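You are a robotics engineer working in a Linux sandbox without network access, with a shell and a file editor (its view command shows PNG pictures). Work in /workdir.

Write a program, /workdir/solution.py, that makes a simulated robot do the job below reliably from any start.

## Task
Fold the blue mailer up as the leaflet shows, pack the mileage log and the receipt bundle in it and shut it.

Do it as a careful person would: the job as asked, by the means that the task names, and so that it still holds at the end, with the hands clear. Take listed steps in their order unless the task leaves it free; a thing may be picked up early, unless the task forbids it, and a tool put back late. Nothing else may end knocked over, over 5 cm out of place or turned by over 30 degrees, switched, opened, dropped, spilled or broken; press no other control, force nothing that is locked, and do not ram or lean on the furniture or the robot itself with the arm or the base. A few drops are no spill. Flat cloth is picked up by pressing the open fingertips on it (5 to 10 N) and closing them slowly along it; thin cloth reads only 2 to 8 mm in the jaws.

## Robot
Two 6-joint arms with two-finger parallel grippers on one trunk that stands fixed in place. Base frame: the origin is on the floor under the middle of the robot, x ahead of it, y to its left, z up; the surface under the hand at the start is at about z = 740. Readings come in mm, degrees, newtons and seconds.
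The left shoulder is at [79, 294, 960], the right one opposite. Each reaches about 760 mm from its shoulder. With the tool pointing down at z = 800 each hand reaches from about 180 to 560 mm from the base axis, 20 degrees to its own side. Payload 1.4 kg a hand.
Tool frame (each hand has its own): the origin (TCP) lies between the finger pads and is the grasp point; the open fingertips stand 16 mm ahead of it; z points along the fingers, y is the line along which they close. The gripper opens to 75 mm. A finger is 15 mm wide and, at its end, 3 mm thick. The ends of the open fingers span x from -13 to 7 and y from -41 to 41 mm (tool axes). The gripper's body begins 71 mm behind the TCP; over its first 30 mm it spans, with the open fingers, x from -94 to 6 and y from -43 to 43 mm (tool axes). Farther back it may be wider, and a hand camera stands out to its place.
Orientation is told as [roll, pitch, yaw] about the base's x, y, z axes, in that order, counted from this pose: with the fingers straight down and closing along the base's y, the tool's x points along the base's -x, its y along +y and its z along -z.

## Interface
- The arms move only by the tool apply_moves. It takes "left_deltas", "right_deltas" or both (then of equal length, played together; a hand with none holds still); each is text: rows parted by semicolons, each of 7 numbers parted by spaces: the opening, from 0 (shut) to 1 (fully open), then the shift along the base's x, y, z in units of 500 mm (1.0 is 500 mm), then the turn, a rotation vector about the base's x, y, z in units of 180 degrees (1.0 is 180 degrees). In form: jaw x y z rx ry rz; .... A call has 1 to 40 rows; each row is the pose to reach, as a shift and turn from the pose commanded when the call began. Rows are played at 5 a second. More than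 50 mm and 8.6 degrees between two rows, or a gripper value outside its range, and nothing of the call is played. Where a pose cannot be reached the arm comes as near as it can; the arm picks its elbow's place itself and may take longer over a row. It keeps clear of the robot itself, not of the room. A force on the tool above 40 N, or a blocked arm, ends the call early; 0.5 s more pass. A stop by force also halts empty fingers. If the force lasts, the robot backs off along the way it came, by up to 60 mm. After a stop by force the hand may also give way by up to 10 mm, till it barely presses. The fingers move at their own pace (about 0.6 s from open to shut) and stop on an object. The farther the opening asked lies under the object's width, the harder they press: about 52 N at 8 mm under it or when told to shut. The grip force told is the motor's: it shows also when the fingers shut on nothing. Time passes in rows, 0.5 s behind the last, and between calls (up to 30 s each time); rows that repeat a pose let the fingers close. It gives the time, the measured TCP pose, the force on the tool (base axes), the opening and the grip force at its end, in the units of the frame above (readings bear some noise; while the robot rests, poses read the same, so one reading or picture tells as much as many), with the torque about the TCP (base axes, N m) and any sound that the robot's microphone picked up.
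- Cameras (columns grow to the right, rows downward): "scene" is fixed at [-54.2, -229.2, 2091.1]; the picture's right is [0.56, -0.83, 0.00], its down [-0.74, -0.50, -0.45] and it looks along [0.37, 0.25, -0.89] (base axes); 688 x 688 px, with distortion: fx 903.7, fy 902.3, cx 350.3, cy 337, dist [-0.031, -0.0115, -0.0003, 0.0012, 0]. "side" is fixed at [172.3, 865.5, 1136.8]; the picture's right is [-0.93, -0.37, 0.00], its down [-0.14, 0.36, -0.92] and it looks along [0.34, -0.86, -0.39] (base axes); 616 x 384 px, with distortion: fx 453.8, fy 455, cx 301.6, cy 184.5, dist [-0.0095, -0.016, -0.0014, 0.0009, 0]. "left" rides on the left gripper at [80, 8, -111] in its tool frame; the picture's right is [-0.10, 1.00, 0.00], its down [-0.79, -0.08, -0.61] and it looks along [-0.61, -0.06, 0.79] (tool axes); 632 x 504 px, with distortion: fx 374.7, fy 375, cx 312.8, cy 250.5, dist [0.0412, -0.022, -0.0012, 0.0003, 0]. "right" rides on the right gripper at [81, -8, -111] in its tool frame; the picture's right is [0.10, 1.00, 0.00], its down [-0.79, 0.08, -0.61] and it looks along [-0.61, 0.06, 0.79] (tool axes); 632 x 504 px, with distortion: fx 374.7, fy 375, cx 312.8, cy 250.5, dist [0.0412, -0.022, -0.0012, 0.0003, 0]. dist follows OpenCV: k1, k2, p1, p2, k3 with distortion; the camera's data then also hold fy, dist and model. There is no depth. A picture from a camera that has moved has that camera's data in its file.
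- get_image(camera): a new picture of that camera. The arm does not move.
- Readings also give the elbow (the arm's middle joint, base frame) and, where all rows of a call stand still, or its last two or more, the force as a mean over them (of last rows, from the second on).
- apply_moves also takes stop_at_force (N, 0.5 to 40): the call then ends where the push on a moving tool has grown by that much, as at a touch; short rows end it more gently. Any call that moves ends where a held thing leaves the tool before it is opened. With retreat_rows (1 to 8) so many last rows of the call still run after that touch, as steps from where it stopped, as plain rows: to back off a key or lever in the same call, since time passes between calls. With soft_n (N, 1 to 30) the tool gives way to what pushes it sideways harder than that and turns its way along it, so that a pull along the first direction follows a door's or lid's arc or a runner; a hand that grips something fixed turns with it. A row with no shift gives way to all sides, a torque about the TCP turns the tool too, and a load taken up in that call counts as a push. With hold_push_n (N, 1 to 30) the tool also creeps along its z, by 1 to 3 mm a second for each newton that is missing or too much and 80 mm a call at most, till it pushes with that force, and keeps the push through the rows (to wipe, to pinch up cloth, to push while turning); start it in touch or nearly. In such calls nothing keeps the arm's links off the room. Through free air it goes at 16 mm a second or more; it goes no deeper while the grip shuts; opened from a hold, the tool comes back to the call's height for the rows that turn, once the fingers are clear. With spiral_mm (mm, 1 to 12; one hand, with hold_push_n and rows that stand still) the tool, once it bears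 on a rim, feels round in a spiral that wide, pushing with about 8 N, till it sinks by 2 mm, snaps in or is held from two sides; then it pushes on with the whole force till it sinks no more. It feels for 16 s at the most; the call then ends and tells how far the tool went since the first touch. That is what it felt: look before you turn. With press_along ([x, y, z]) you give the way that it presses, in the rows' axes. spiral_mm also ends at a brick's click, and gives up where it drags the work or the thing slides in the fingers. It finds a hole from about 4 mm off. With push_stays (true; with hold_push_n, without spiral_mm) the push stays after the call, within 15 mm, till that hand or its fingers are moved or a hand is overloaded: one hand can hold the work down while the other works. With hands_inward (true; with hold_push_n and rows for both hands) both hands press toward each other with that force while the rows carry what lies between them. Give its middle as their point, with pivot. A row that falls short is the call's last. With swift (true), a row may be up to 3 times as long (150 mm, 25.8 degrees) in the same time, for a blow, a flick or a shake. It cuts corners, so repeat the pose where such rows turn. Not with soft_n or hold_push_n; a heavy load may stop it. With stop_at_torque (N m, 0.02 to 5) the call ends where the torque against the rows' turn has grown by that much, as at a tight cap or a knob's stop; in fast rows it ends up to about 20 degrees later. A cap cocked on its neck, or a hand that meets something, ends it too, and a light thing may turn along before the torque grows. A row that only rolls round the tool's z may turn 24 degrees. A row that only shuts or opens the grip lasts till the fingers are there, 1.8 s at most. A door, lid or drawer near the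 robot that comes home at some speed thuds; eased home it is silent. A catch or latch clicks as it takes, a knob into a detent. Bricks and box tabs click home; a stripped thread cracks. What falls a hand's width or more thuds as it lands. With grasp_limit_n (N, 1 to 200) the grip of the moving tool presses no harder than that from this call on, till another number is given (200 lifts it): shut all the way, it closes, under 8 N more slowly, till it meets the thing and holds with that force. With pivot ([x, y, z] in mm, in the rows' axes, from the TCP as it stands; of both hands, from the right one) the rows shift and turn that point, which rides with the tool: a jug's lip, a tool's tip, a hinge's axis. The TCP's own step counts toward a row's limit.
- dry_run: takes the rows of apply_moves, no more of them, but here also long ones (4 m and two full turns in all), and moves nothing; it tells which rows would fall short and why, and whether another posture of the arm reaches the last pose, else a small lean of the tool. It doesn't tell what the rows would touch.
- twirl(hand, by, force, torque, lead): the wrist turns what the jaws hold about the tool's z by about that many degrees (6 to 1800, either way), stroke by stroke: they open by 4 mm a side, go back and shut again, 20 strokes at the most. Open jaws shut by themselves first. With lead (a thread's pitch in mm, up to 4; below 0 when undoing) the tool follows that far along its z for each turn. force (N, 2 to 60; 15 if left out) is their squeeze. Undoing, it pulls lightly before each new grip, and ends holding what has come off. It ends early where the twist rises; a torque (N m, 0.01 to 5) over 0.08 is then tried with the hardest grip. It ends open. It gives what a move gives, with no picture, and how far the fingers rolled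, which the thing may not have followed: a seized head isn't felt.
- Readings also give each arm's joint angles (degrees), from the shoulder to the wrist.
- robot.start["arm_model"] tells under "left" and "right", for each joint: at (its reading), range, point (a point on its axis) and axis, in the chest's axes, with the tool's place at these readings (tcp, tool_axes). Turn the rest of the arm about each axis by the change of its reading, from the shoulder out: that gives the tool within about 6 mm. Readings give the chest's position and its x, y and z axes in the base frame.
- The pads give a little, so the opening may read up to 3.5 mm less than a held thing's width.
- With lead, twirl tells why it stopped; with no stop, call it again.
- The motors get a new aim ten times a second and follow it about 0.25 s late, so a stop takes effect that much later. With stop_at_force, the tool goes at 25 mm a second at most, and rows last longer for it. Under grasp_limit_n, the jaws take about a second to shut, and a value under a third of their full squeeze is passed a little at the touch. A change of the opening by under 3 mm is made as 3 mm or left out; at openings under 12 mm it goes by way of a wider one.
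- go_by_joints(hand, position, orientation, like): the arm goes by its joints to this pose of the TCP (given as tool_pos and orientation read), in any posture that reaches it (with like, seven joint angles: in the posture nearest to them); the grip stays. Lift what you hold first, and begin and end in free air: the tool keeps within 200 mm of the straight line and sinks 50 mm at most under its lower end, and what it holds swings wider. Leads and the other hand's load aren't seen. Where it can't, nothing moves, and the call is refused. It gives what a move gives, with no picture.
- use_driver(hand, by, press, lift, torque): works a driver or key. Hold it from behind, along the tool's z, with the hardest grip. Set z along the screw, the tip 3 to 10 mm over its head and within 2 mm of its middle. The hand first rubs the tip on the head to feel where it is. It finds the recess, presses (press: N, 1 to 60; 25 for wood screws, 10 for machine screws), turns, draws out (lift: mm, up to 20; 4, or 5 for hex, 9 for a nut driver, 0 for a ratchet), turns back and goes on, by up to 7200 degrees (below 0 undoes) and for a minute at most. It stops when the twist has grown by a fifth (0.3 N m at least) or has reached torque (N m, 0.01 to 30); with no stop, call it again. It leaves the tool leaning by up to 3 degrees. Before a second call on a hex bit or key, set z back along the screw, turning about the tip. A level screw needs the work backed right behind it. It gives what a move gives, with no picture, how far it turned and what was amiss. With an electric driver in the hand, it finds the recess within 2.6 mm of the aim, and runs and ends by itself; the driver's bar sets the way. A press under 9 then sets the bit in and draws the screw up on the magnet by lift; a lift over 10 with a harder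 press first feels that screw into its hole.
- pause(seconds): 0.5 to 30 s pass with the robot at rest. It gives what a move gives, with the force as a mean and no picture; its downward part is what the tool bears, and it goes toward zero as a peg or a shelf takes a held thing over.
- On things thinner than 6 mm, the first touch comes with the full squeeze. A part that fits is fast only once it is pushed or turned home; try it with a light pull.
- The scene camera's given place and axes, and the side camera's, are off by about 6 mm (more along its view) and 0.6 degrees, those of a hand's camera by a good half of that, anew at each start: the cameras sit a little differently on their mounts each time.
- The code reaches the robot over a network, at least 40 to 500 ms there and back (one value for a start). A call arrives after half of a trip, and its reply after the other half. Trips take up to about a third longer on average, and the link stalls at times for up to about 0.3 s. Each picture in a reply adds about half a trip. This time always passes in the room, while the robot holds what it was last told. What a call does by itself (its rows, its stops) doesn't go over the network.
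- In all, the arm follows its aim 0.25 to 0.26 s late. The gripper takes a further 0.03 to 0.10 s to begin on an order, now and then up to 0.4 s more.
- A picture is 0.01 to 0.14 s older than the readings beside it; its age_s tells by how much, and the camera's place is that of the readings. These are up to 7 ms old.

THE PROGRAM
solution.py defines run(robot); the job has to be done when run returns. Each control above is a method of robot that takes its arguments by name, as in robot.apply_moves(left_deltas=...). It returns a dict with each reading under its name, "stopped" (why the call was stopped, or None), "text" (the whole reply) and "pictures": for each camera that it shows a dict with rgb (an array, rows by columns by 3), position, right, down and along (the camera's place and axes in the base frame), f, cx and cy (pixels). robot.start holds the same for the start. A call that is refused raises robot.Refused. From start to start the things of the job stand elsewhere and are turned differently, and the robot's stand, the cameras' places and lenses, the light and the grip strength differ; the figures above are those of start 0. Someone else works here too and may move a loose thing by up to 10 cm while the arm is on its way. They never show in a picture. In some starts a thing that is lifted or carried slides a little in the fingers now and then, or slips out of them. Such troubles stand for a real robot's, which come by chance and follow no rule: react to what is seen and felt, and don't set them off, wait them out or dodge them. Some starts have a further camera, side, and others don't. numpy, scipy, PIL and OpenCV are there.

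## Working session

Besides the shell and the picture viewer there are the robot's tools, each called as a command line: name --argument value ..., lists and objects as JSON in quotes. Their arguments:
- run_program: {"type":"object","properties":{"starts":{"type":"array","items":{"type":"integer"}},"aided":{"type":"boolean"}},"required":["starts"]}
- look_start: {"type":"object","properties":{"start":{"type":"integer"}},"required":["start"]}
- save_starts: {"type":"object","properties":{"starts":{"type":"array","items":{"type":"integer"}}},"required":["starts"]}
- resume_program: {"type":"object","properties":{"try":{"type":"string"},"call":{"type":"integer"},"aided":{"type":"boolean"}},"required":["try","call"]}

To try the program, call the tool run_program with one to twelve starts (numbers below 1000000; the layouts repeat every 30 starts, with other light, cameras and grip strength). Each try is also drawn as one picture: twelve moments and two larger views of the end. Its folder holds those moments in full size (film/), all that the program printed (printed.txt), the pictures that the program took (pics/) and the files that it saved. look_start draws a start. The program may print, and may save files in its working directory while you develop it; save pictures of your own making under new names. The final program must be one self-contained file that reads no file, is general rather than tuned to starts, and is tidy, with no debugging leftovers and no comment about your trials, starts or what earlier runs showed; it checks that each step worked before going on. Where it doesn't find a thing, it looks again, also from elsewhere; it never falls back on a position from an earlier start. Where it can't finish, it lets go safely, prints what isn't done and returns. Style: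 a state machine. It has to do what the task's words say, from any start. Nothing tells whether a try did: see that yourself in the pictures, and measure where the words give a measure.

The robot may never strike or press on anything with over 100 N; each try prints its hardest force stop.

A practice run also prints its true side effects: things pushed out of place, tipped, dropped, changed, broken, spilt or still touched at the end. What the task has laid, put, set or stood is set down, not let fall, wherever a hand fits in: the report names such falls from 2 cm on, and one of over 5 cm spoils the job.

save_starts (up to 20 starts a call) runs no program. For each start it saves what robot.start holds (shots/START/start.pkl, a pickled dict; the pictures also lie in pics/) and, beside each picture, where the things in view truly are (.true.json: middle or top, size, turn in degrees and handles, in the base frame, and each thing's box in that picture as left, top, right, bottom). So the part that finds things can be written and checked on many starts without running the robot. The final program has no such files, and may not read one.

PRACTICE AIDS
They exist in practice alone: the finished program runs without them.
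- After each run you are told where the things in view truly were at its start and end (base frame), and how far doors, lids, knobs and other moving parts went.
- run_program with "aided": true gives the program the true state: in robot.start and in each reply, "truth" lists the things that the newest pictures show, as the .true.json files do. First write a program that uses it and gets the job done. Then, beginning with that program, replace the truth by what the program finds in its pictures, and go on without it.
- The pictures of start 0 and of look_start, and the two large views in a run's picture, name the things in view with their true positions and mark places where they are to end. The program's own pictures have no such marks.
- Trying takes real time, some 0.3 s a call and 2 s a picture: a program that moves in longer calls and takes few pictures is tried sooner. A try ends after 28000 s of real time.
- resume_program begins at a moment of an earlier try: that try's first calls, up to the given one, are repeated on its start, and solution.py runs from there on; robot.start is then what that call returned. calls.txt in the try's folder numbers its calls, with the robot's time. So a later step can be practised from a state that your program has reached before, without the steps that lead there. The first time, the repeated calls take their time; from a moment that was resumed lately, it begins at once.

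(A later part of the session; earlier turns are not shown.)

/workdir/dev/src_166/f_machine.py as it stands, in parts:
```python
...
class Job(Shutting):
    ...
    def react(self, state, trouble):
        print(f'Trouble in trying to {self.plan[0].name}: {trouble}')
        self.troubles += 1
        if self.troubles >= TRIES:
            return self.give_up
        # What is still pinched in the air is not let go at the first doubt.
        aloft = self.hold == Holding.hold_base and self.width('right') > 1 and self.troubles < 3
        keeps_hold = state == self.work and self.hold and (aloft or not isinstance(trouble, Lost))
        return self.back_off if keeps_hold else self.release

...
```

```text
truly, parts that move: blue mailer right outer wall turns from 90 (shut) to 0 (open) degrees: -0 at the start, -3.1 to 90.4 on the way, 89.5 at the end; blue mailer right front ear turns from 90 (shut) to 0 (open) degrees: -0 at the start, -0 to 155.1 on the way, 89.4 at the end; blue mailer right wall top turns from 90 (shut) to 0 (open) degrees: -0 at the start, -0 to 99.3 on the way, 94.7 at the end; blue mailer right back ear turns from 90 (shut) to 0 (open) degrees: 0 at the start, -50.1 to 153.5 on the way, 89.4 at the end; blue mailer front wall turns from 90 (shut) to 0 (open) degrees: 0 at the start, 0 to 100.8 on the way, 89.1 at the end; blue mailer right inner wall turns from 90 (shut) to 0 (open) degrees: -0 at the start, -0 to 109.9 on the way, 84.6 at the end; blue mailer back wall turns from 90 (shut) to 0 (open) degrees: -0 at the start, -0.7 to 152 on the way, 91.4 at the end; blue mailer right lid wing turns from 90 (shut) to 0 (open) degrees: 0 at the start, 0 to 154.8 on the way, 91.5 at the end

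start 93: the program ran to its end; ended at 841 s after 371 calls; force stops 0; side effects: none; picture: runs/166_start93/film.png
truly, at the start (base frame, mm): blue mailer middle [390.0, 187.0, 741.0], turned -76.0 degrees; mileage log middle [455.0, -292.0, 752.0], turned -152.0 degrees; blue mailer inside top [394.0, 188.0, 743.0], turned -76.0 degrees; receipt bundle middle [415.0, -201.0, 752.0], turned -161.0 degrees; blue mailer front wall middle [318.0, 169.0, 741.0], turned to 0.0 degrees (shut 90.0, open 0.0); blue mailer left front ear middle [295.0, 266.0, 741.0], turned to -0.0 degrees (shut 90.0, open 0.0); blue mailer right front ear middle [344.0, 72.0, 741.0], turned to -0.0 degrees (shut 90.0, open 0.0); blue mailer left outer wall middle [363.0, 295.0, 741.0], turned to -0.0 degrees (shut 90.0, open 0.0); blue mailer back wall middle [462.0, 205.0, 741.0], turned to -0.0 degrees (shut 90.0, open 0.0); blue mailer right outer wall middle [417.0, 79.0, 741.0], turned to -0.0 degrees (shut 90.0, open 0.0); blue mailer left wall top middle [356.0, 324.0, 741.0], turned to -0.0 degrees (shut 90.0, open 0.0); blue mailer left back ear middle [436.0, 301.0, 741.0], turned to 0.0 degrees (shut 90.0, open 0.0); blue mailer right wall top middle [424.0, 49.0, 741.0], turned to -0.0 degrees (shut 90.0, open 0.0); blue mailer right back ear middle [484.0, 108.0, 741.0], turned to 0.0 degrees (shut 90.0, open 0.0); blue mailer left inner wall middle [348.0, 354.0, 741.0], turned to -0.0 degrees (shut 90.0, open 0.0); blue mailer right inner wall middle [432.0, 20.0, 741.0], turned to -0.0 degrees (shut 90.0, open 0.0)
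truly, at the end (base frame, mm): blue mailer middle [382.0, 144.0, 741.0], turned -79.0 degrees; mileage log middle [393.0, 144.0, 751.0], turned -79.0 degrees; blue mailer inside top [386.0, 145.0, 743.0], turned -79.0 degrees; receipt bundle middle [389.0, 145.0, 767.0], turned -80.0 degrees; blue mailer left wall top middle [367.0, 223.0, 796.0], turned to 93.9 degrees (shut 90.0, open 0.0); blue mailer left front ear middle [341.0, 218.0, 768.0], turned to 89.4 degrees (shut 90.0, open 0.0); blue mailer left outer wall middle [366.0, 226.0, 769.0], turned to 89.5 degrees (shut 90.0, open 0.0); blue mailer left inner wall middle [368.0, 219.0, 769.0], turned to 85.3 degrees (shut 90.0, open 0.0); blue mailer left lid wing middle [370.0, 213.0, 775.0], turned to 95.4 degrees (shut 90.0, open 0.0); blue mailer left back ear middle [393.0, 228.0, 767.0], turned to 89.4 degrees (shut 90.0, open 0.0); records tray middle [435.0, -247.0, 745.0], turned -156.0 degrees; blue mailer lid middle [383.0, 144.0, 794.0], turned to 91.5 degrees (shut 90.0, open 0.0); blue mailer front wall middle [336.0, 135.0, 769.0], turned to 89.1 degrees (shut 90.0, open 0.0); blue mailer tuck flap middle [339.0, 136.0, 768.0], turned to 88.0 degrees (shut 90.0, open 0.0); blue mailer back wall middle [427.0, 153.0, 769.0], turned to 91.4 degrees (shut 90.0, open 0.0); blue mailer right wall top middle [397.0, 65.0, 796.0], turned to 94.4 degrees (shut 90.0, open 0.0)
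truly, parts that move: blue mailer front wall turns from 90 (shut) to 0 (open) degrees: 0 at the start, 0 to 102 on the way, 89.1 at the end; blue mailer left front ear turns from 90 (shut) to 0 (open) degrees: -0 at the start, -0 to 159.6 on the way, 89.4 at the end; blue mailer right front ear turns from 90 (shut) to 0 (open) degrees: -0 at the start, -0 to 162.8 on the way, 89.4 at the end; blue mailer left outer wall turns from 90 (shut) to 0 (open) degrees: -0 at the start, -2.9 to 90.5 on the way, 89.5 at the end; blue mailer back wall turns from 90 (shut) to 0 (open) degrees: -0 at the start, -0.2 to 153.2 on the way, 91.4 at the end; blue mailer right outer wall turns from 90 (shut) to 0 (open) degrees: -0 at the start, -0.4 to 90.5 on the way, 89.5 at the end; blue mailer left wall top turns from 90 (shut) to 0 (open) degrees: -0 at the start, -0.5 to 99.1 on the way, 93.9 at the end; blue mailer left back ear turns from 90 (shut) to 0 (open) degrees: 0 at the start, -52.8 to 155.5 on the way, 89.4 at the end

start 94: the program ran to its end; ended at 883 s after 424 calls; force stops 0; side effects: none; picture: runs/166_start94/film.png
truly, at the start (base frame, mm): blue mailer middle [269.0, 81.0, 741.0], turned -62.0 degrees; mileage log middle [377.0, -315.0, 752.0], turned 174.0 degrees; blue mailer inside top [272.0, 83.0, 743.0], turned -62.0 degrees; receipt bundle middle [394.0, -216.0, 752.0], turned 165.0 degrees; records tray middle [385.0, -266.0, 745.0], turned 170.0 degrees; blue mailer front wall middle [204.0, 46.0, 741.0], turned to 0.0 degrees (shut 90.0, open 0.0); blue mailer back wall middle [334.0, 117.0, 741.0], turned to -0.0 degrees (shut 90.0, open 0.0); blue mailer right outer wall middle [322.0, -16.0, 741.0], turned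 to -0.0 degrees (shut 90.0, open 0.0); blue mailer right front ear middle [253.0, -41.0, 741.0], turned to -0.0 degrees (shut 90.0, open 0.0); blue mailer right back ear middle [380.0, 28.0, 741.0], turned to 0.0 degrees (shut 90.0, open 0.0); blue mailer right inner wall middle [351.0, -70.0, 741.0], turned to -0.0 degrees (shut 90.0, open 0.0); blue mailer right wall top middle [336.0, -43.0, 741.0], turned to -0.0 degrees (shut 90.0, open 0.0); blue mailer left outer wall middle [216.0, 179.0, 741.0], turned to -0.0 degrees (shut 90.0, open 0.0); blue mailer left front ear middle [158.0, 135.0, 741.0], turned to -0.0 degrees (shut 90.0, open 0.0); blue mailer left back ear middle [285.0, 204.0, 741.0], turned to 0.0 degrees (shut 90.0, open 0.0); blue mailer lid middle [398.0, 151.0, 741.0], turned to -0.0 degrees (shut 90.0, open 0.0)
truly, at the end (base frame, mm): blue mailer middle [388.0, 139.0, 741.0], turned -81.0 degrees; mileage log middle [403.0, 141.0, 751.0], turned -80.0 degrees; blue mailer inside top [392.0, 140.0, 743.0], turned -81.0 degrees; receipt bundle middle [394.0, 136.0, 767.0], turned -78.0 degrees; blue mailer left wall top middle [375.0, 218.0, 796.0], turned to 91.4 degrees (shut 90.0, open 0.0); records tray middle [385.0, -271.0, 745.0], turned 170.0 degrees; blue mailer left outer wall middle [375.0, 222.0, 769.0], turned to 89.5 degrees (shut 90.0, open 0.0); blue mailer left inner wall middle [376.0, 215.0, 770.0], turned to 87.9 degrees (shut 90.0, open 0.0); blue mailer left lid wing middle [378.0, 210.0, 775.0], turned to 91.9 degrees (shut 90.0, open 0.0); blue mailer lid middle [388.0, 139.0, 794.0], turned to 91.5 degrees (shut 90.0, open 0.0); blue mailer front wall middle [342.0, 132.0, 769.0], turned to 89.1 degrees (shut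 90.0, open 0.0); blue mailer tuck flap middle [345.0, 132.0, 768.0], turned to 88.0 degrees (shut 90.0, open 0.0); blue mailer back wall middle [433.0, 146.0, 769.0], turned to 91.4 degrees (shut 90.0, open 0.0); blue mailer right wall top middle [401.0, 60.0, 796.0], turned to 94.2 degrees (shut 90.0, open 0.0); blue mailer right lid wing middle [401.0, 68.0, 775.0], turned to 88.9 degrees (shut 90.0, open 0.0); blue mailer right inner wall middle [400.0, 64.0, 769.0], turned to 85.0 degrees (shut 90.0, open 0.0)
truly, parts that move: blue mailer front wall turns from 90 (shut) to 0 (open) degrees: 0 at the start, 0 to 102.3 on the way, 89.1 at the end; blue mailer back wall turns from 90 (shut) to 0 (open) degrees: -0 at the start, -0.2 to 153.2 on the way, 91.4 at the end; blue mailer right outer wall turns from 90 (shut) to 0 (open) degrees: -0 at the start, -1.6 to 90.3 on the way, 89.5 at the end; blue mailer right front ear turns from 90 (shut) to 0 (open) degrees: -0 at the start, -0 to 156.9 on the way, 89.4 at the end; blue mailer right back ear turns from 90 (shut) to 0 (open) degrees: 0 at the start, -52.7 to 152.5 on the way, 89.4 at the end; blue mailer right inner wall turns from 90 (shut) to 0 (open) degrees: -0 at the start, -0.9 to 109.9 on the way, 85 at the end; blue mailer right wall top turns from 90 (shut) to 0 (open) degrees: -0 at the start, -0 to 99.2 on the way, 94.2 at the end; blue mailer left outer wall turns from 90 (shut) to 0 (open) degrees: -0 at the start, -3.9 to 90.5 on the way, 89.5 at the end

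start 95: the program ran to its end; ended at 736 s after 372 calls; force stops 0; side effects: none; picture: runs/166_start95/film.png
truly, at the start (base frame, mm): blue mailer middle [296.0, 148.0, 741.0], turned -56.0 degrees; mileage log middle [379.0, -169.0, 752.0], turned -4.0 degrees; blue mailer inside top [300.0, 150.0, 743.0], turned -56.0 degrees; receipt bundle middle [365.0, -268.0, 752.0], turned -13.0 degrees; blue mailer back wall middle [358.0, 190.0, 741.0], turned to -0.0 degrees (shut 90.0, open 0.0); blue mailer lid middle [417.0, 231.0, 741.0], turned to -0.0 degrees (shut 90.0, open 0.0); blue mailer right back ear middle [413.0, 107.0, 741.0], turned to 0.0 degrees (shut 90.0, open 0.0); blue mailer left back ear middle [300.0, 272.0, 741.0], turned to 0.0 degrees (shut 90.0, open 0.0); records tray middle [372.0, -219.0, 745.0], turned -8.0 degrees; blue mailer right lid wing middle [469.0, 155.0, 741.0], turned to 0.0 degrees (shut 90.0, open 0.0); blue mailer right outer wall middle [359.0, 57.0, 741.0], turned to -0.0 degrees (shut 90.0, open 0.0); blue mailer left lid wing middle [365.0, 307.0, 741.0], turned to 0.0 degrees (shut 90.0, open 0.0); blue mailer front wall middle [236.0, 107.0, 741.0], turned to 0.0 degrees (shut 90.0, open 0.0); blue mailer left outer wall middle [234.0, 240.0, 741.0], turned to -0.0 degrees (shut 90.0, open 0.0); blue mailer right wall top middle [377.0, 31.0, 741.0], turned to -0.0 degrees (shut 90.0, open 0.0); blue mailer right front ear middle [293.0, 25.0, 741.0], turned to -0.0 degrees (shut 90.0, open 0.0)
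truly, at the end (base frame, mm): blue mailer middle [378.0, 147.0, 741.0], turned -80.0 degrees; mileage log middle [388.0, 142.0, 751.0], turned 101.0 degrees; blue mailer inside top [382.0, 147.0, 743.0], turned -80.0 degrees; receipt bundle middle [380.0, 146.0, 767.0], turned 100.0 degrees; blue mailer left wall top middle [364.0, 226.0, 796.0], turned to 94.6 degrees (shut 90.0, open 0.0); blue mailer left front ear middle [337.0, 221.0, 768.0], turned to 89.4 degrees (shut 90.0, open 0.0); blue mailer left outer wall middle [363.0, 229.0, 769.0], turned to 89.5 degrees (shut 90.0, open 0.0); blue mailer left inner wall middle [364.0, 222.0, 769.0], turned to 84.6 degrees (shut 90.0, open 0.0); blue mailer left lid wing middle [366.0, 217.0, 775.0], turned to 91.8 degrees (shut 90.0, open 0.0); blue mailer left back ear middle [389.0, 230.0, 767.0], turned to 89.4 degrees (shut 90.0, open 0.0); records tray middle [372.0, -219.0, 745.0], turned -8.0 degrees; blue mailer lid middle [378.0, 147.0, 794.0], turned to 91.5 degrees (shut 90.0, open 0.0); blue mailer front wall middle [332.0, 138.0, 769.0], turned to 89.1 degrees (shut 90.0, open 0.0); blue mailer tuck flap middle [335.0, 139.0, 768.0], turned to 88.0 degrees (shut 90.0, open 0.0); blue mailer back wall middle [423.0, 155.0, 769.0], turned to 91.4 degrees (shut 90.0, open 0.0); blue mailer right wall top middle [392.0, 68.0, 796.0], turned to 93.0 degrees (shut 90.0, open 0.0)
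truly, parts that move: blue mailer back wall turns from 90 (shut) to 0 (open) degrees: -0 at the start, -0.5 to 154.5 on the way, 91.4 at the end; blue mailer lid turns from 90 (shut) to 0 (open) degrees: -0 at the start, -5 to 91.5 on the way, 91.5 at the end; blue mailer right back ear turns from 90 (shut) to 0 (open) degrees: 0 at the start, -60.2 to 153.1 on the way, 89.4 at the end; blue mailer left back ear turns from 90 (shut) to 0 (open) degrees: 0 at the start, -60.3 to 143.3 on the way, 89.4 at the end; blue mailer right lid wing turns from 90 (shut) to 0 (open) degrees: 0 at the start, 0 to 158.1 on the way, 89.5 at the end; blue mailer right outer wall turns from 90 (shut) to 0 (open) degrees: -0 at the start, -0.9 to 90.5 on the way, 89.5 at the end; blue mailer left lid wing turns from 90 (shut) to 0 (open) degrees: 0 at the start, -1.4 to 159.3 on the way, 91.8 at the end; blue mailer front wall turns from 90 (shut) to 0 (open) degrees: 0 at the start, 0 to 103.4 on the way, 89.1 at the end

start 96: the program ran to its end; ended at 876 s after 379 calls; force stops 0; side effects: none; picture: runs/166_start96/film.png
truly, at the start (base frame, mm): blue mailer middle [276.0, 176.0, 741.0], turned -83.0 degrees; mileage log middle [407.0, -218.0, 752.0], turned 10.0 degrees; blue mailer inside top [280.0, 177.0, 743.0], turned -83.0 degrees; receipt bundle middle [417.0, -318.0, 752.0], turned 1.0 degrees; blue mailer back wall middle [349.0, 186.0, 741.0], turned to -0.0 degrees (shut 90.0, open 0.0); blue mailer lid middle [421.0, 195.0, 741.0], turned to -0.0 degrees (shut 90.0, open 0.0); blue mailer right back ear middle [360.0, 86.0, 741.0], turned to 0.0 degrees (shut 90.0, open 0.0); blue mailer right lid wing middle [433.0, 104.0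, 741.0], turned to 0.0 degrees (shut 90.0, open 0.0); blue mailer right outer wall middle [290.0, 66.0, 741.0], turned to -0.0 degrees (shut 90.0, open 0.0); blue mailer left back ear middle [335.0, 285.0, 741.0], turned to 0.0 degrees (shut 90.0, open 0.0); blue mailer left lid wing middle [410.0, 286.0, 741.0], turned to 0.0 degrees (shut 90.0, open 0.0); blue mailer tuck flap middle [489.0, 203.0, 741.0], turned to -0.0 degrees (shut 90.0, open 0.0); blue mailer right wall top middle [294.0, 36.0, 741.0], turned to -0.0 degrees (shut 90.0, open 0.0); blue mailer front wall middle [203.0, 167.0, 741.0], turned to 0.0 degrees (shut 90.0, open 0.0); blue mailer left outer wall middle [262.0, 287.0, 741.0], turned to -0.0 degrees (shut 90.0, open 0.0); blue mailer right inner wall middle [297.0, 6.0, 741.0], turned to -0.0 degrees (shut 90.0, open 0.0)
truly, at the end (base frame, mm): blue mailer middle [387.0, 136.0, 741.0], turned -81.0 degrees; mileage log middle [394.0, 133.0, 751.0], turned 101.0 degrees; blue mailer inside top [391.0, 137.0, 743.0], turned -81.0 degrees; receipt bundle middle [393.0, 137.0, 767.0], turned 99.0 degrees; blue mailer left wall top middle [374.0, 216.0, 796.0], turned to 92.7 degrees (shut 90.0, open 0.0); records tray middle [412.0, -268.0, 745.0], turned 6.0 degrees; blue mailer left outer wall middle [373.0, 219.0, 769.0], turned to 89.5 degrees (shut 90.0, open 0.0); blue mailer left inner wall middle [374.0, 212.0, 769.0], turned to 86.6 degrees (shut 90.0, open 0.0); blue mailer left lid wing middle [377.0, 207.0, 775.0], turned to 91.5 degrees (shut 90.0, open 0.0); blue mailer lid middle [387.0, 136.0, 794.0], turned to 91.5 degrees (shut 90.0, open 0.0); blue mailer front wall middle [340.0, 129.0, 769.0], turned to 89.1 degrees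 (shut 90.0, open 0.0); blue mailer tuck flap middle [343.0, 129.0, 768.0], turned to 88.0 degrees (shut 90.0, open 0.0); blue mailer back wall middle [432.0, 144.0, 769.0], turned to 91.4 degrees (shut 90.0, open 0.0); blue mailer right wall top middle [400.0, 57.0, 796.0], turned to 94.8 degrees (shut 90.0, open 0.0); blue mailer right lid wing middle [400.0, 66.0, 775.0], turned to 92.0 degrees (shut 90.0, open 0.0); blue mailer right inner wall middle [399.0, 61.0, 769.0], turned to 84.5 degrees (shut 90.0, open 0.0)
truly, parts that move: blue mailer back wall turns from 90 (shut) to 0 (open) degrees: -0 at the start, -0.2 to 161.6 on the way, 91.4 at the end; blue mailer lid turns from 90 (shut) to 0 (open) degrees: -0 at the start, -2.8 to 91.5 on the way, 91.5 at the end; blue mailer right back ear turns from 90 (shut) to 0 (open) degrees: 0 at the start, -78.9 to 149.6 on the way, 89.4 at the end; blue mailer right lid wing turns from 90 (shut) to 0 (open) degrees: 0 at the start, 0 to 155.1 on the way, 92 at the end; blue mailer right outer wall turns from 90 (shut) to 0 (open) degrees: -0 at the start, -1.1 to 90.4 on the way, 89.5 at the end; blue mailer left back ear turns from 90 (shut) to 0 (open) degrees: 0 at the start, -78.9 to 151.8 on the way, 89.4 at the end; blue mailer left lid wing turns from 90 (shut) to 0 (open) degrees: 0 at the start, -1.3 to 157.8 on the way, 91.5 at the end; blue mailer tuck flap turns from 90 (shut) to 0 (open) degrees: -0 at the start, -0.1 to 130.1 on the way, 88 at the end

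start 97: the program ran to its end; ended at 878 s after 381 calls; force stops 0; side effects: none; picture: runs/166_start97/film.png
truly, at the start (base frame, mm): blue mailer middle [392.0, 230.0, 741.0], turned -62.0 degrees; mileage log middle [460.0, -196.0, 752.0], turned -175.0 degrees; blue mailer inside top [395.0, 232.0, 743.0], turned -62.0 degrees; receipt bundle middle [458.0, -96.0, 752.0], turned 176.0 degrees; blue mailer front wall middle [327.0, 196.0, 741.0], turned to 0.0 degrees (shut 90.0, open 0.0); blue mailer left front ear middle [281.0, 285.0, 741.0], turned to -0.0 degrees (shut 90.0, open 0.0); blue mailer right front ear middle [375.0, 108.0, 741.0], turned to -0.0 degrees (shut 90.0, open 0.0); blue mailer left outer wall middle [340.0, 328.0, 741.0], turned to -0.0 degrees (shut 90.0, open 0.0); blue mailer right outer wall middle [444.0, 132.0, 741.0], turned to -0.0 degrees (shut 90.0, open 0.0); blue mailer back wall middle [458.0, 265.0, 741.0], turned to -0.0 degrees (shut 90.0, open 0.0); blue mailer left wall top middle [326.0, 356.0, 741.0], turned to -0.0 degrees (shut 90.0, open 0.0); blue mailer right wall top middle [458.0, 105.0, 741.0], turned to -0.0 degrees (shut 90.0, open 0.0); blue mailer left back ear middle [409.0, 353.0, 741.0], turned to 0.0 degrees (shut 90.0, open 0.0); blue mailer right back ear middle [503.0, 176.0, 741.0], turned to 0.0 degrees (shut 90.0, open 0.0); blue mailer left inner wall middle [312.0, 382.0, 741.0], turned to -0.0 degrees (shut 90.0, open 0.0); blue mailer right inner wall middle [472.0, 78.0, 741.0], turned to -0.0 degrees (shut 90.0, open 0.0)
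truly, at the end (base frame, mm): blue mailer middle [407.0, 135.0, 741.0], turned -82.0 degrees; mileage log middle [415.0, 132.0, 751.0], turned -81.0 degrees; blue mailer inside top [411.0, 136.0, 743.0], turned -82.0 degrees; receipt bundle middle [412.0, 130.0, 767.0], turned -81.0 degrees; blue mailer left wall top middle [395.0, 215.0, 796.0], turned to 94.3 degrees (shut 90.0, open 0.0); blue mailer left front ear middle [369.0, 211.0, 768.0], turned to 89.4 degrees (shut 90.0, open 0.0); blue mailer left outer wall middle [395.0, 218.0, 769.0], turned to 89.5 degrees (shut 90.0, open 0.0); blue mailer left inner wall middle [396.0, 211.0, 769.0], turned to 85.0 degrees (shut 90.0, open 0.0); blue mailer left lid wing middle [398.0, 205.0, 775.0], turned to 93.9 degrees (shut 90.0, open 0.0); blue mailer left back ear middle [421.0, 218.0, 767.0], turned to 89.4 degrees (shut 90.0, open 0.0); blue mailer lid middle [407.0, 135.0, 794.0], turned to 91.5 degrees (shut 90.0, open 0.0); blue mailer front wall middle [360.0, 129.0, 769.0], turned to 89.1 degrees (shut 90.0, open 0.0); blue mailer tuck flap middle [363.0, 129.0, 768.0], turned to 88.0 degrees (shut 90.0, open 0.0); blue mailer back wall middle [452.0, 142.0, 769.0], turned to 91.4 degrees (shut 90.0, open 0.0); records tray middle [459.0, -146.0, 745.0], turned -179.0 degrees; blue mailer right wall top middle [418.0, 56.0, 796.0], turned to 93.6 degrees (shut 90.0, open 0.0)
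truly, parts that move: blue mailer front wall turns from 90 (shut) to 0 (open) degrees: 0 at the start, 0 to 105.4 on the way, 89.1 at the end; blue mailer left front ear turns from 90 (shut) to 0 (open) degrees: -0 at the start, -0 to 158.7 on the way, 89.4 at the end; blue mailer right front ear turns from 90 (shut) to 0 (open) degrees: -0 at the start, -0 to 156.1 on the way, 89.4 at the end; blue mailer left outer wall turns from 90 (shut) to 0 (open) degrees: -0 at the start, -2.5 to 90.5 on the way, 89.5 at the end; blue mailer right outer wall turns from 90 (shut) to 0 (open) degrees: -0 at the start, -2.4 to 90.5 on the way, 89.5 at the end; blue mailer back wall turns from 90 (shut) to 0 (open) degrees: -0 at the start, -0.4 to 152.2 on the way, 91.4 at the end; blue mailer left wall top turns from 90 (shut) to 0 (open) degrees: -0 at the start, -0.6 to 99 on the way, 94.3 at the end; blue mailer right wall top turns from 90 (shut) to 0 (open) degrees: -0 at the start, -0 to 99.5 on the way, 93.6 at the end

start 98: the program ran to its end; ended at 779 s after 393 calls; force stops 0; side effects: none; picture: runs/166_start98/film.png
truly, at the start (base frame, mm): blue mailer middle [240.0, 17.0, 741.0], turned -102.0 degrees; mileage log middle [404.0, -377.0, 752.0], turned -123.0 degrees; blue mailer inside top [244.0, 16.0, 743.0], turned -102.0 degrees; receipt bundle middle [325.0, -316.0, 752.0], turned -132.0 degrees; blue mailer back wall middle [312.0, 1.0, 741.0], turned to -0.0 degrees (shut 90.0, open 0.0); blue mailer right back ear middle [289.0, -96.0, 741.0], turned to 0.0 degrees (shut 90.0, open 0.0); records tray middle [364.0, -347.0, 745.0], turned -127.0 degrees; blue mailer right outer wall middle [216.0, -92.0, 741.0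], turned to -0.0 degrees (shut 90.0, open 0.0); blue mailer lid middle [383.0, -14.0, 741.0], turned to -0.0 degrees (shut 90.0, open 0.0); blue mailer front wall middle [168.0, 33.0, 741.0], turned to 0.0 degrees (shut 90.0, open 0.0); blue mailer right wall top middle [210.0, -122.0, 741.0], turned to -0.0 degrees (shut 90.0, open 0.0); blue mailer left back ear middle [332.0, 99.0, 741.0], turned to 0.0 degrees (shut 90.0, open 0.0); blue mailer right lid wing middle [363.0, -104.0, 741.0], turned to 0.0 degrees (shut 90.0, open 0.0); blue mailer right front ear middle [148.0, -65.0, 741.0], turned to -0.0 degrees (shut 90.0, open 0.0); blue mailer left outer wall middle [264.0, 125.0, 741.0], turned to -0.0 degrees (shut 90.0, open 0.0); blue mailer right inner wall middle [203.0, -151.0, 741.0], turned to -0.0 degrees (shut 90.0, open 0.0)
truly, at the end (base frame, mm): blue mailer middle [387.0, 133.0, 741.0], turned -81.0 degrees; mileage log middle [397.0, 136.0, 751.0], turned -80.0 degrees; blue mailer inside top [391.0, 133.0, 743.0], turned -81.0 degrees; receipt bundle middle [388.0, 137.0, 767.0], turned -81.0 degrees; records tray middle [364.0, -347.0, 745.0], turned -127.0 degrees; blue mailer left wall top middle [375.0, 212.0, 796.0], turned to 93.3 degrees (shut 90.0, open 0.0); blue mailer left front ear middle [348.0, 208.0, 768.0], turned to 89.4 degrees (shut 90.0, open 0.0); blue mailer left outer wall middle [374.0, 215.0, 769.0], turned to 89.5 degrees (shut 90.0, open 0.0); blue mailer left inner wall middle [375.0, 208.0, 769.0], turned to 85.9 degrees (shut 90.0, open 0.0); blue mailer left lid wing middle [378.0, 203.0, 775.0], turned to 92.9 degrees (shut 90.0, open 0.0); blue mailer left back ear middle [400.0, 216.0, 767.0], turned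 to 89.4 degrees (shut 90.0, open 0.0); blue mailer lid middle [387.0, 133.0, 794.0], turned to 91.5 degrees (shut 90.0, open 0.0); blue mailer front wall middle [340.0, 126.0, 769.0], turned to 89.1 degrees (shut 90.0, open 0.0); blue mailer tuck flap middle [343.0, 126.0, 768.0], turned to 88.1 degrees (shut 90.0, open 0.0); blue mailer back wall middle [432.0, 140.0, 769.0], turned to 91.4 degrees (shut 90.0, open 0.0); blue mailer right wall top middle [399.0, 54.0, 796.0], turned to 94.7 degrees (shut 90.0, open 0.0)
truly, parts that move: blue mailer back wall turns from 90 (shut) to 0 (open) degrees: -0 at the start, -0.4 to 150.4 on the way, 91.4 at the end; blue mailer right back ear turns from 90 (shut) to 0 (open) degrees: 0 at the start, -42.8 to 149.7 on the way, 89.4 at the end; blue mailer right outer wall turns from 90 (shut) to 0 (open) degrees: -0 at the start, -0.3 to 90.5 on the way, 89.5 at the end; blue mailer lid turns from 90 (shut) to 0 (open) degrees: -0 at the start, -3.2 to 91.5 on the way, 91.5 at the end; blue mailer front wall turns from 90 (shut) to 0 (open) degrees: 0 at the start, -0.2 to 103.6 on the way, 89.1 at the end; blue mailer right wall top turns from 90 (shut) to 0 (open) degrees: -0 at the start, -0 to 99.4 on the way, 94.7 at the end; blue mailer left back ear turns from 90 (shut) to 0 (open) degrees: 0 at the start, -42.8 to 150.1 on the way, 89.4 at the end; blue mailer right lid wing turns from 90 (shut) to 0 (open) degrees: 0 at the start, -0.2 to 157.3 on the way, 92.9 at the end
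```

```bash
cd /workdir; for d in runs/166_start*; do n=$(grep -c thud $d/log.txt); t=$(grep '^Trouble' $d/log.txt | sed 's/Trouble in trying to //; s/the //g' | cut -c1-90 | uniq -c | sed 's/^ *//' | tr '\n' ';'); f=$(grep -c 'passed its limit' $d/log.txt); echo "${d#runs/} thud=$n F40=$f $t"; done | cut -c1-500; sed -n '/pre_tuck/,$p' runs/166_start87/log.txt | grep -v '  flap' | cut -c1-330
```

```text
166_start74 thud=0 F40=0 1 pack receipt bundle: fingers do not have receipt bundle;
166_start84 thud=0 F40=0 1 pack mileage log: fingers do not have mileage log;
166_start87 thud=0 F40=0 1 fold right wing: check fails;1 fold left wing: right fingers have shut on nothing;1 fold left wing: right hand finds no clear way to [290. 198. 841.];1 fold left wing: right hand finds no clear way to [292. 198. 841.];1 fold left wing: right hand finds no clear way to [294. 198. 841.];1 fold left wing: right hand finds no clear way to [295. 198. 841.];
166_start88 thud=0 F40=0 1 turn in left ears: check fails;
166_start91 thud=0 F40=0 1 pack receipt bundle: item is out of reach;
166_start92 thud=0 F40=0 
166_start93 thud=0 F40=0 
166_start94 thud=0 F40=0 1 press left side home: scene camera does not show mailer where it should be;1 pack mileage log: fingers do not have mileage log;
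166_start95 thud=0 F40=0 
166_start96 thud=0 F40=0 1 turn in left ears: check fails;
166_start97 thud=0 F40=0 
166_start98 thud=1 F40=0 1 fold up back wall: left camera does not show mailer where it should be;
CP pre_tuck call 291 t 616.4
  look 75 right 47/48 at [350.5 141.1 741.1] 2 tilt 0 fw=89 bw=90 lfe=90 lbe=90 low=88 lwt=89 liw=87 rfe=90 rbe=90 rlw=100 row=89 rwt=93 riw=87 | TRUE box [360, 133, 741] 1 tilt 0 fw=90 bw=90 lfe=89 low=90 lwt=92 liw=87 rbe=89 rlw=96 rwt=94 
  look 76 right 85/85 at [351.4 139.3 741.5] 2 tilt 1 fw=90 bw=90 tf=62 lfe=90 lbe=90 low=86 lwt=89 liw=87 rfe=90 rbe=90 rlw=95 row=90 rwt=93 riw=87 | TRUE box [360, 133, 741] 1 tilt 0 fw=90 bw=90 tf=62 lfe=89 lbe=89 low=90 lwt=92 liw=87 rlw=96 rwt=94 
[tuck] t=642 box [360, 133, 741] 1 tilt 0 fw=90 bw=90 tf=62 lfe=89 lbe=89 low=90 lwt=92 liw=87 rlw=96 rwt=94
  look 78 scene 93/111 at [366.4 136.7 741.5] 4 tilt 0 fw=90 bw=94 tf=61 lfe=90 lbe=90 low=87 lwt=89 liw=87 rfe=90 rbe=90 rlw=95 row=90 rwt=93 riw=87 | TRUE box [360, 133, 741] 1 tilt 0 fw=90 bw=90 tf=62 lfe=89 lbe=89 low=90 lwt=92 liw=87 rlw=96 
  look 79 scene 23/36 at [350.3 159.2 741.5] -3 tilt 0 fw=90 bw=96 tf=61 lfe=90 lbe=90 low=87 lwt=89 liw=87 rfe=90 rbe=90 rlw=95 row=90 rwt=93 riw=87 | TRUE box [349, 178, 741] -4 tilt 0 fw=90 bw=90 l=4 tf=68 lwt=92 liw=87 rfe=89 rbe=89 rlw=96 row=90 rwt=94 riw=85 
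  look 80 right 69/83 at [337.1 189.9 741.5] -2 tilt 0 fw=90 bw=92 tf=61 lfe=90 lbe=90 low=88 lwt=89 liw=87 rfe=90 rbe=90 rlw=95 row=88 rwt=93 riw=87 | TRUE box [349, 178, 741] -4 tilt 0 fw=90 bw=90 l=4 tf=68 lwt=92 liw=87 rfe=89 rbe=89 rlw=96 row=90 rwt=94 riw=85 
!! lwing take_hold take_hold>hold_front>pinch_front>pinch call 317 snap 81
[TROUBLE] t=669 box [355, 251, 741] -8 tilt 0 fw=90 bw=91 tf=62 lfe=89 lwt=92 liw=87 rlw=96 row=90 rwt=94 riw=85
CP trouble321 call 321 t 669.0
Trouble in trying to fold the left wing: the right fingers have shut on nothing
CP search_lwing call 329 t 683.1
!! lwing take_hold take_hold>hold_front>stand_to_pack>stand_at>pinch_front>go call 331 snap 86
[TROUBLE] t=685 box [356, 253, 741] -8 tilt 0 fw=90 bw=91 tf=62 lfe=89 low=90 lwt=92 liw=87 rlw=96 rwt=94 riw=86
CP trouble335 call 335 t 684.9
Trouble in trying to fold the left wing: the right hand finds no clear way to [290. 198. 841.]
CP search_lwing_340 call 340 t 690.5
!! lwing take_hold take_hold>hold_front>stand_to_pack>stand_at>pinch_front>go call 342 snap 91
[TROUBLE] t=692 box [356, 253, 741] -8 tilt 0 fw=90 bw=91 tf=62 lfe=89 low=90 lwt=92 liw=87 rlw=96 rwt=94 riw=86
CP trouble346 call 346 t 692.1
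Trouble in trying to fold the left wing: the right hand finds no clear way to [292. 198. 841.]
CP search_lwing_351 call 351 t 697.6
!! lwing take_hold take_hold>hold_front>stand_to_pack>stand_at>pinch_front>go call 353 snap 96
[TROUBLE] t=699 box [356, 253, 741] -8 tilt 0 fw=90 bw=91 tf=62 lfe=89 low=90 lwt=92 liw=87 rlw=96 rwt=94 riw=86
CP trouble357 call 357 t 699.2
Trouble in trying to fold the left wing: the right hand finds no clear way to [294. 198. 841.]
CP search_lwing_362 call 362 t 704.6
!! lwing take_hold take_hold>hold_front>stand_to_pack>stand_at>pinch_front>go call 364 snap 101
[TROUBLE] t=706 box [356, 253, 741] -8 tilt 0 fw=90 bw=91 tf=62 lfe=89 low=90 lwt=92 liw=87 rlw=96 rwt=94 riw=86
CP trouble368 call 368 t 706.2
Trouble in trying to fold the left wing: the right hand finds no clear way to [295. 198. 841.]
Not done: fold the left wing, shut the lid
```

```bash
cd /workdir; sed -n '/pre_rwing/,/pre_tuck/p' runs/166_start87/log.txt | grep -v '  flap' | cut -c1-300; python3 dev/sheet.py -r 166_start87 -s 77 84 -n 4 -w 400; head -14 runs/166_start98/log.txt | cut -c1-220
```

```text
CP pre_rwing call 252 t 551.4
  look 66 right 52/60 at [350.9 137.9 740.2] 1 tilt 1 fw=86 bw=89 lfe=90 lbe=90 low=89 lwt=92 liw=87 rfe=90 rbe=90 row=90 rwt=93 riw=87 | TRUE box [359, 135, 741] 1 tilt 0 bw=89 l=1 lfe=89 lbe=89 low=90 lwt=92 liw=87 rbe=89 rwt=94 
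  look 67 right 62/72 at [351.4 139.5 740.7] 1 tilt 0 fw=88 bw=90 lfe=90 lbe=90 low=89 lwt=91 liw=87 rfe=90 rbe=90 rlw=60 row=90 rwt=93 riw=87 | TRUE box [360, 134, 742] 1 tilt 0 bw=90 lfe=89 lbe=89 low=90 lwt=92 liw=87 rbe=89 rlw=93 rwt=94 | ERR rlw-33
!! rwing work work>work call 269 snap 68
[TROUBLE] t=581 box [360, 134, 741] 1 tilt 0 bw=90 lfe=89 lbe=89 low=90 lwt=92 liw=87 rbe=89 rlw=93 rwt=94
CP trouble273 call 273 t 581.2
Trouble in trying to fold the right wing: the check fails
CP pre_rwing_275 call 275 t 588.8
  look 72 right 61/77 at [350.4 141.6 740.4] 2 tilt 1 fw=89 bw=90 lfe=90 lbe=90 low=88 lwt=90 liw=87 rfe=90 rbe=90 rlw=54 row=90 rwt=93 riw=87 | TRUE box [360, 134, 741] 1 tilt 0 fw=89 bw=90 lfe=89 low=90 lwt=92 liw=87 rbe=89 rlw=93 rwt=94 | ERR rlw-39
  look 73 right 68/78 at [350.6 141.2 741. ] 2 tilt 0 fw=89 bw=90 lfe=90 lbe=90 low=88 lwt=89 liw=87 rfe=90 rbe=90 rlw=100 row=89 rwt=93 riw=87 | TRUE box [360, 133, 741] 1 tilt 0 bw=90 lfe=89 lbe=89 low=90 lwt=92 liw=87 rbe=89 rlw=96 rwt=94 
[rwing] t=616 box [360, 133, 741] 1 tilt 0 bw=90 lfe=89 lbe=89 low=90 lwt=92 liw=87 rbe=89 rlw=96 rwt=94
CP pre_tuck call 291 t 616.4
/workdir/runs/166_start87
CP search_bw call 21 t 40.2
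  look 9 scene 236/237 at [245.7  17.6 741.5] -12 tilt 0  | TRUE box [240, 17, 741] -12 tilt 0  
  look 10 left 84/84 at [245.7  17.  741.5] -12 tilt 0  | TRUE box [240, 17, 741] -12 tilt 0  
   >> 74.2 ['heard: thud']
  look 11 left -/- at [365.6 130.5 950.7] 55 tilt 6  | TRUE box [333, 129, 742] 41 tilt 0 lbe=1 llw=1 rfe=1 
!! bw take_hold take_hold>hold_base>pinch_base>look>look call 34 snap 12
[TROUBLE] t=74 box [333, 129, 742] 41 tilt 0 lbe=1 llw=1 rfe=1
CP trouble38 call 38 t 74.2
Trouble in trying to fold up the back wall: the left camera does not show the mailer where it should be
CP search_bw_49 call 49 t 98.8
  look 17 scene 237/239 at [338.6 129.1 741.5] 41 tilt 0  | TRUE box [333, 129, 742] 41 tilt 0 lbe=1 llw=1 rfe=1 
  look 18 left 83/85 at [338.6 129.3 741.5] 41 tilt 0  | TRUE box [333, 129, 742] 41 tilt 0 lbe=1 llw=1 rfe=1 
  look 19 left 50/50 at [364.  130.4 947.4] 54 tilt 5  | TRUE box [355, 130, 949] 53 tilt 5 lbe=1 llw=1 rfe=1 
CP pre_bw call 66 t 134.0
```

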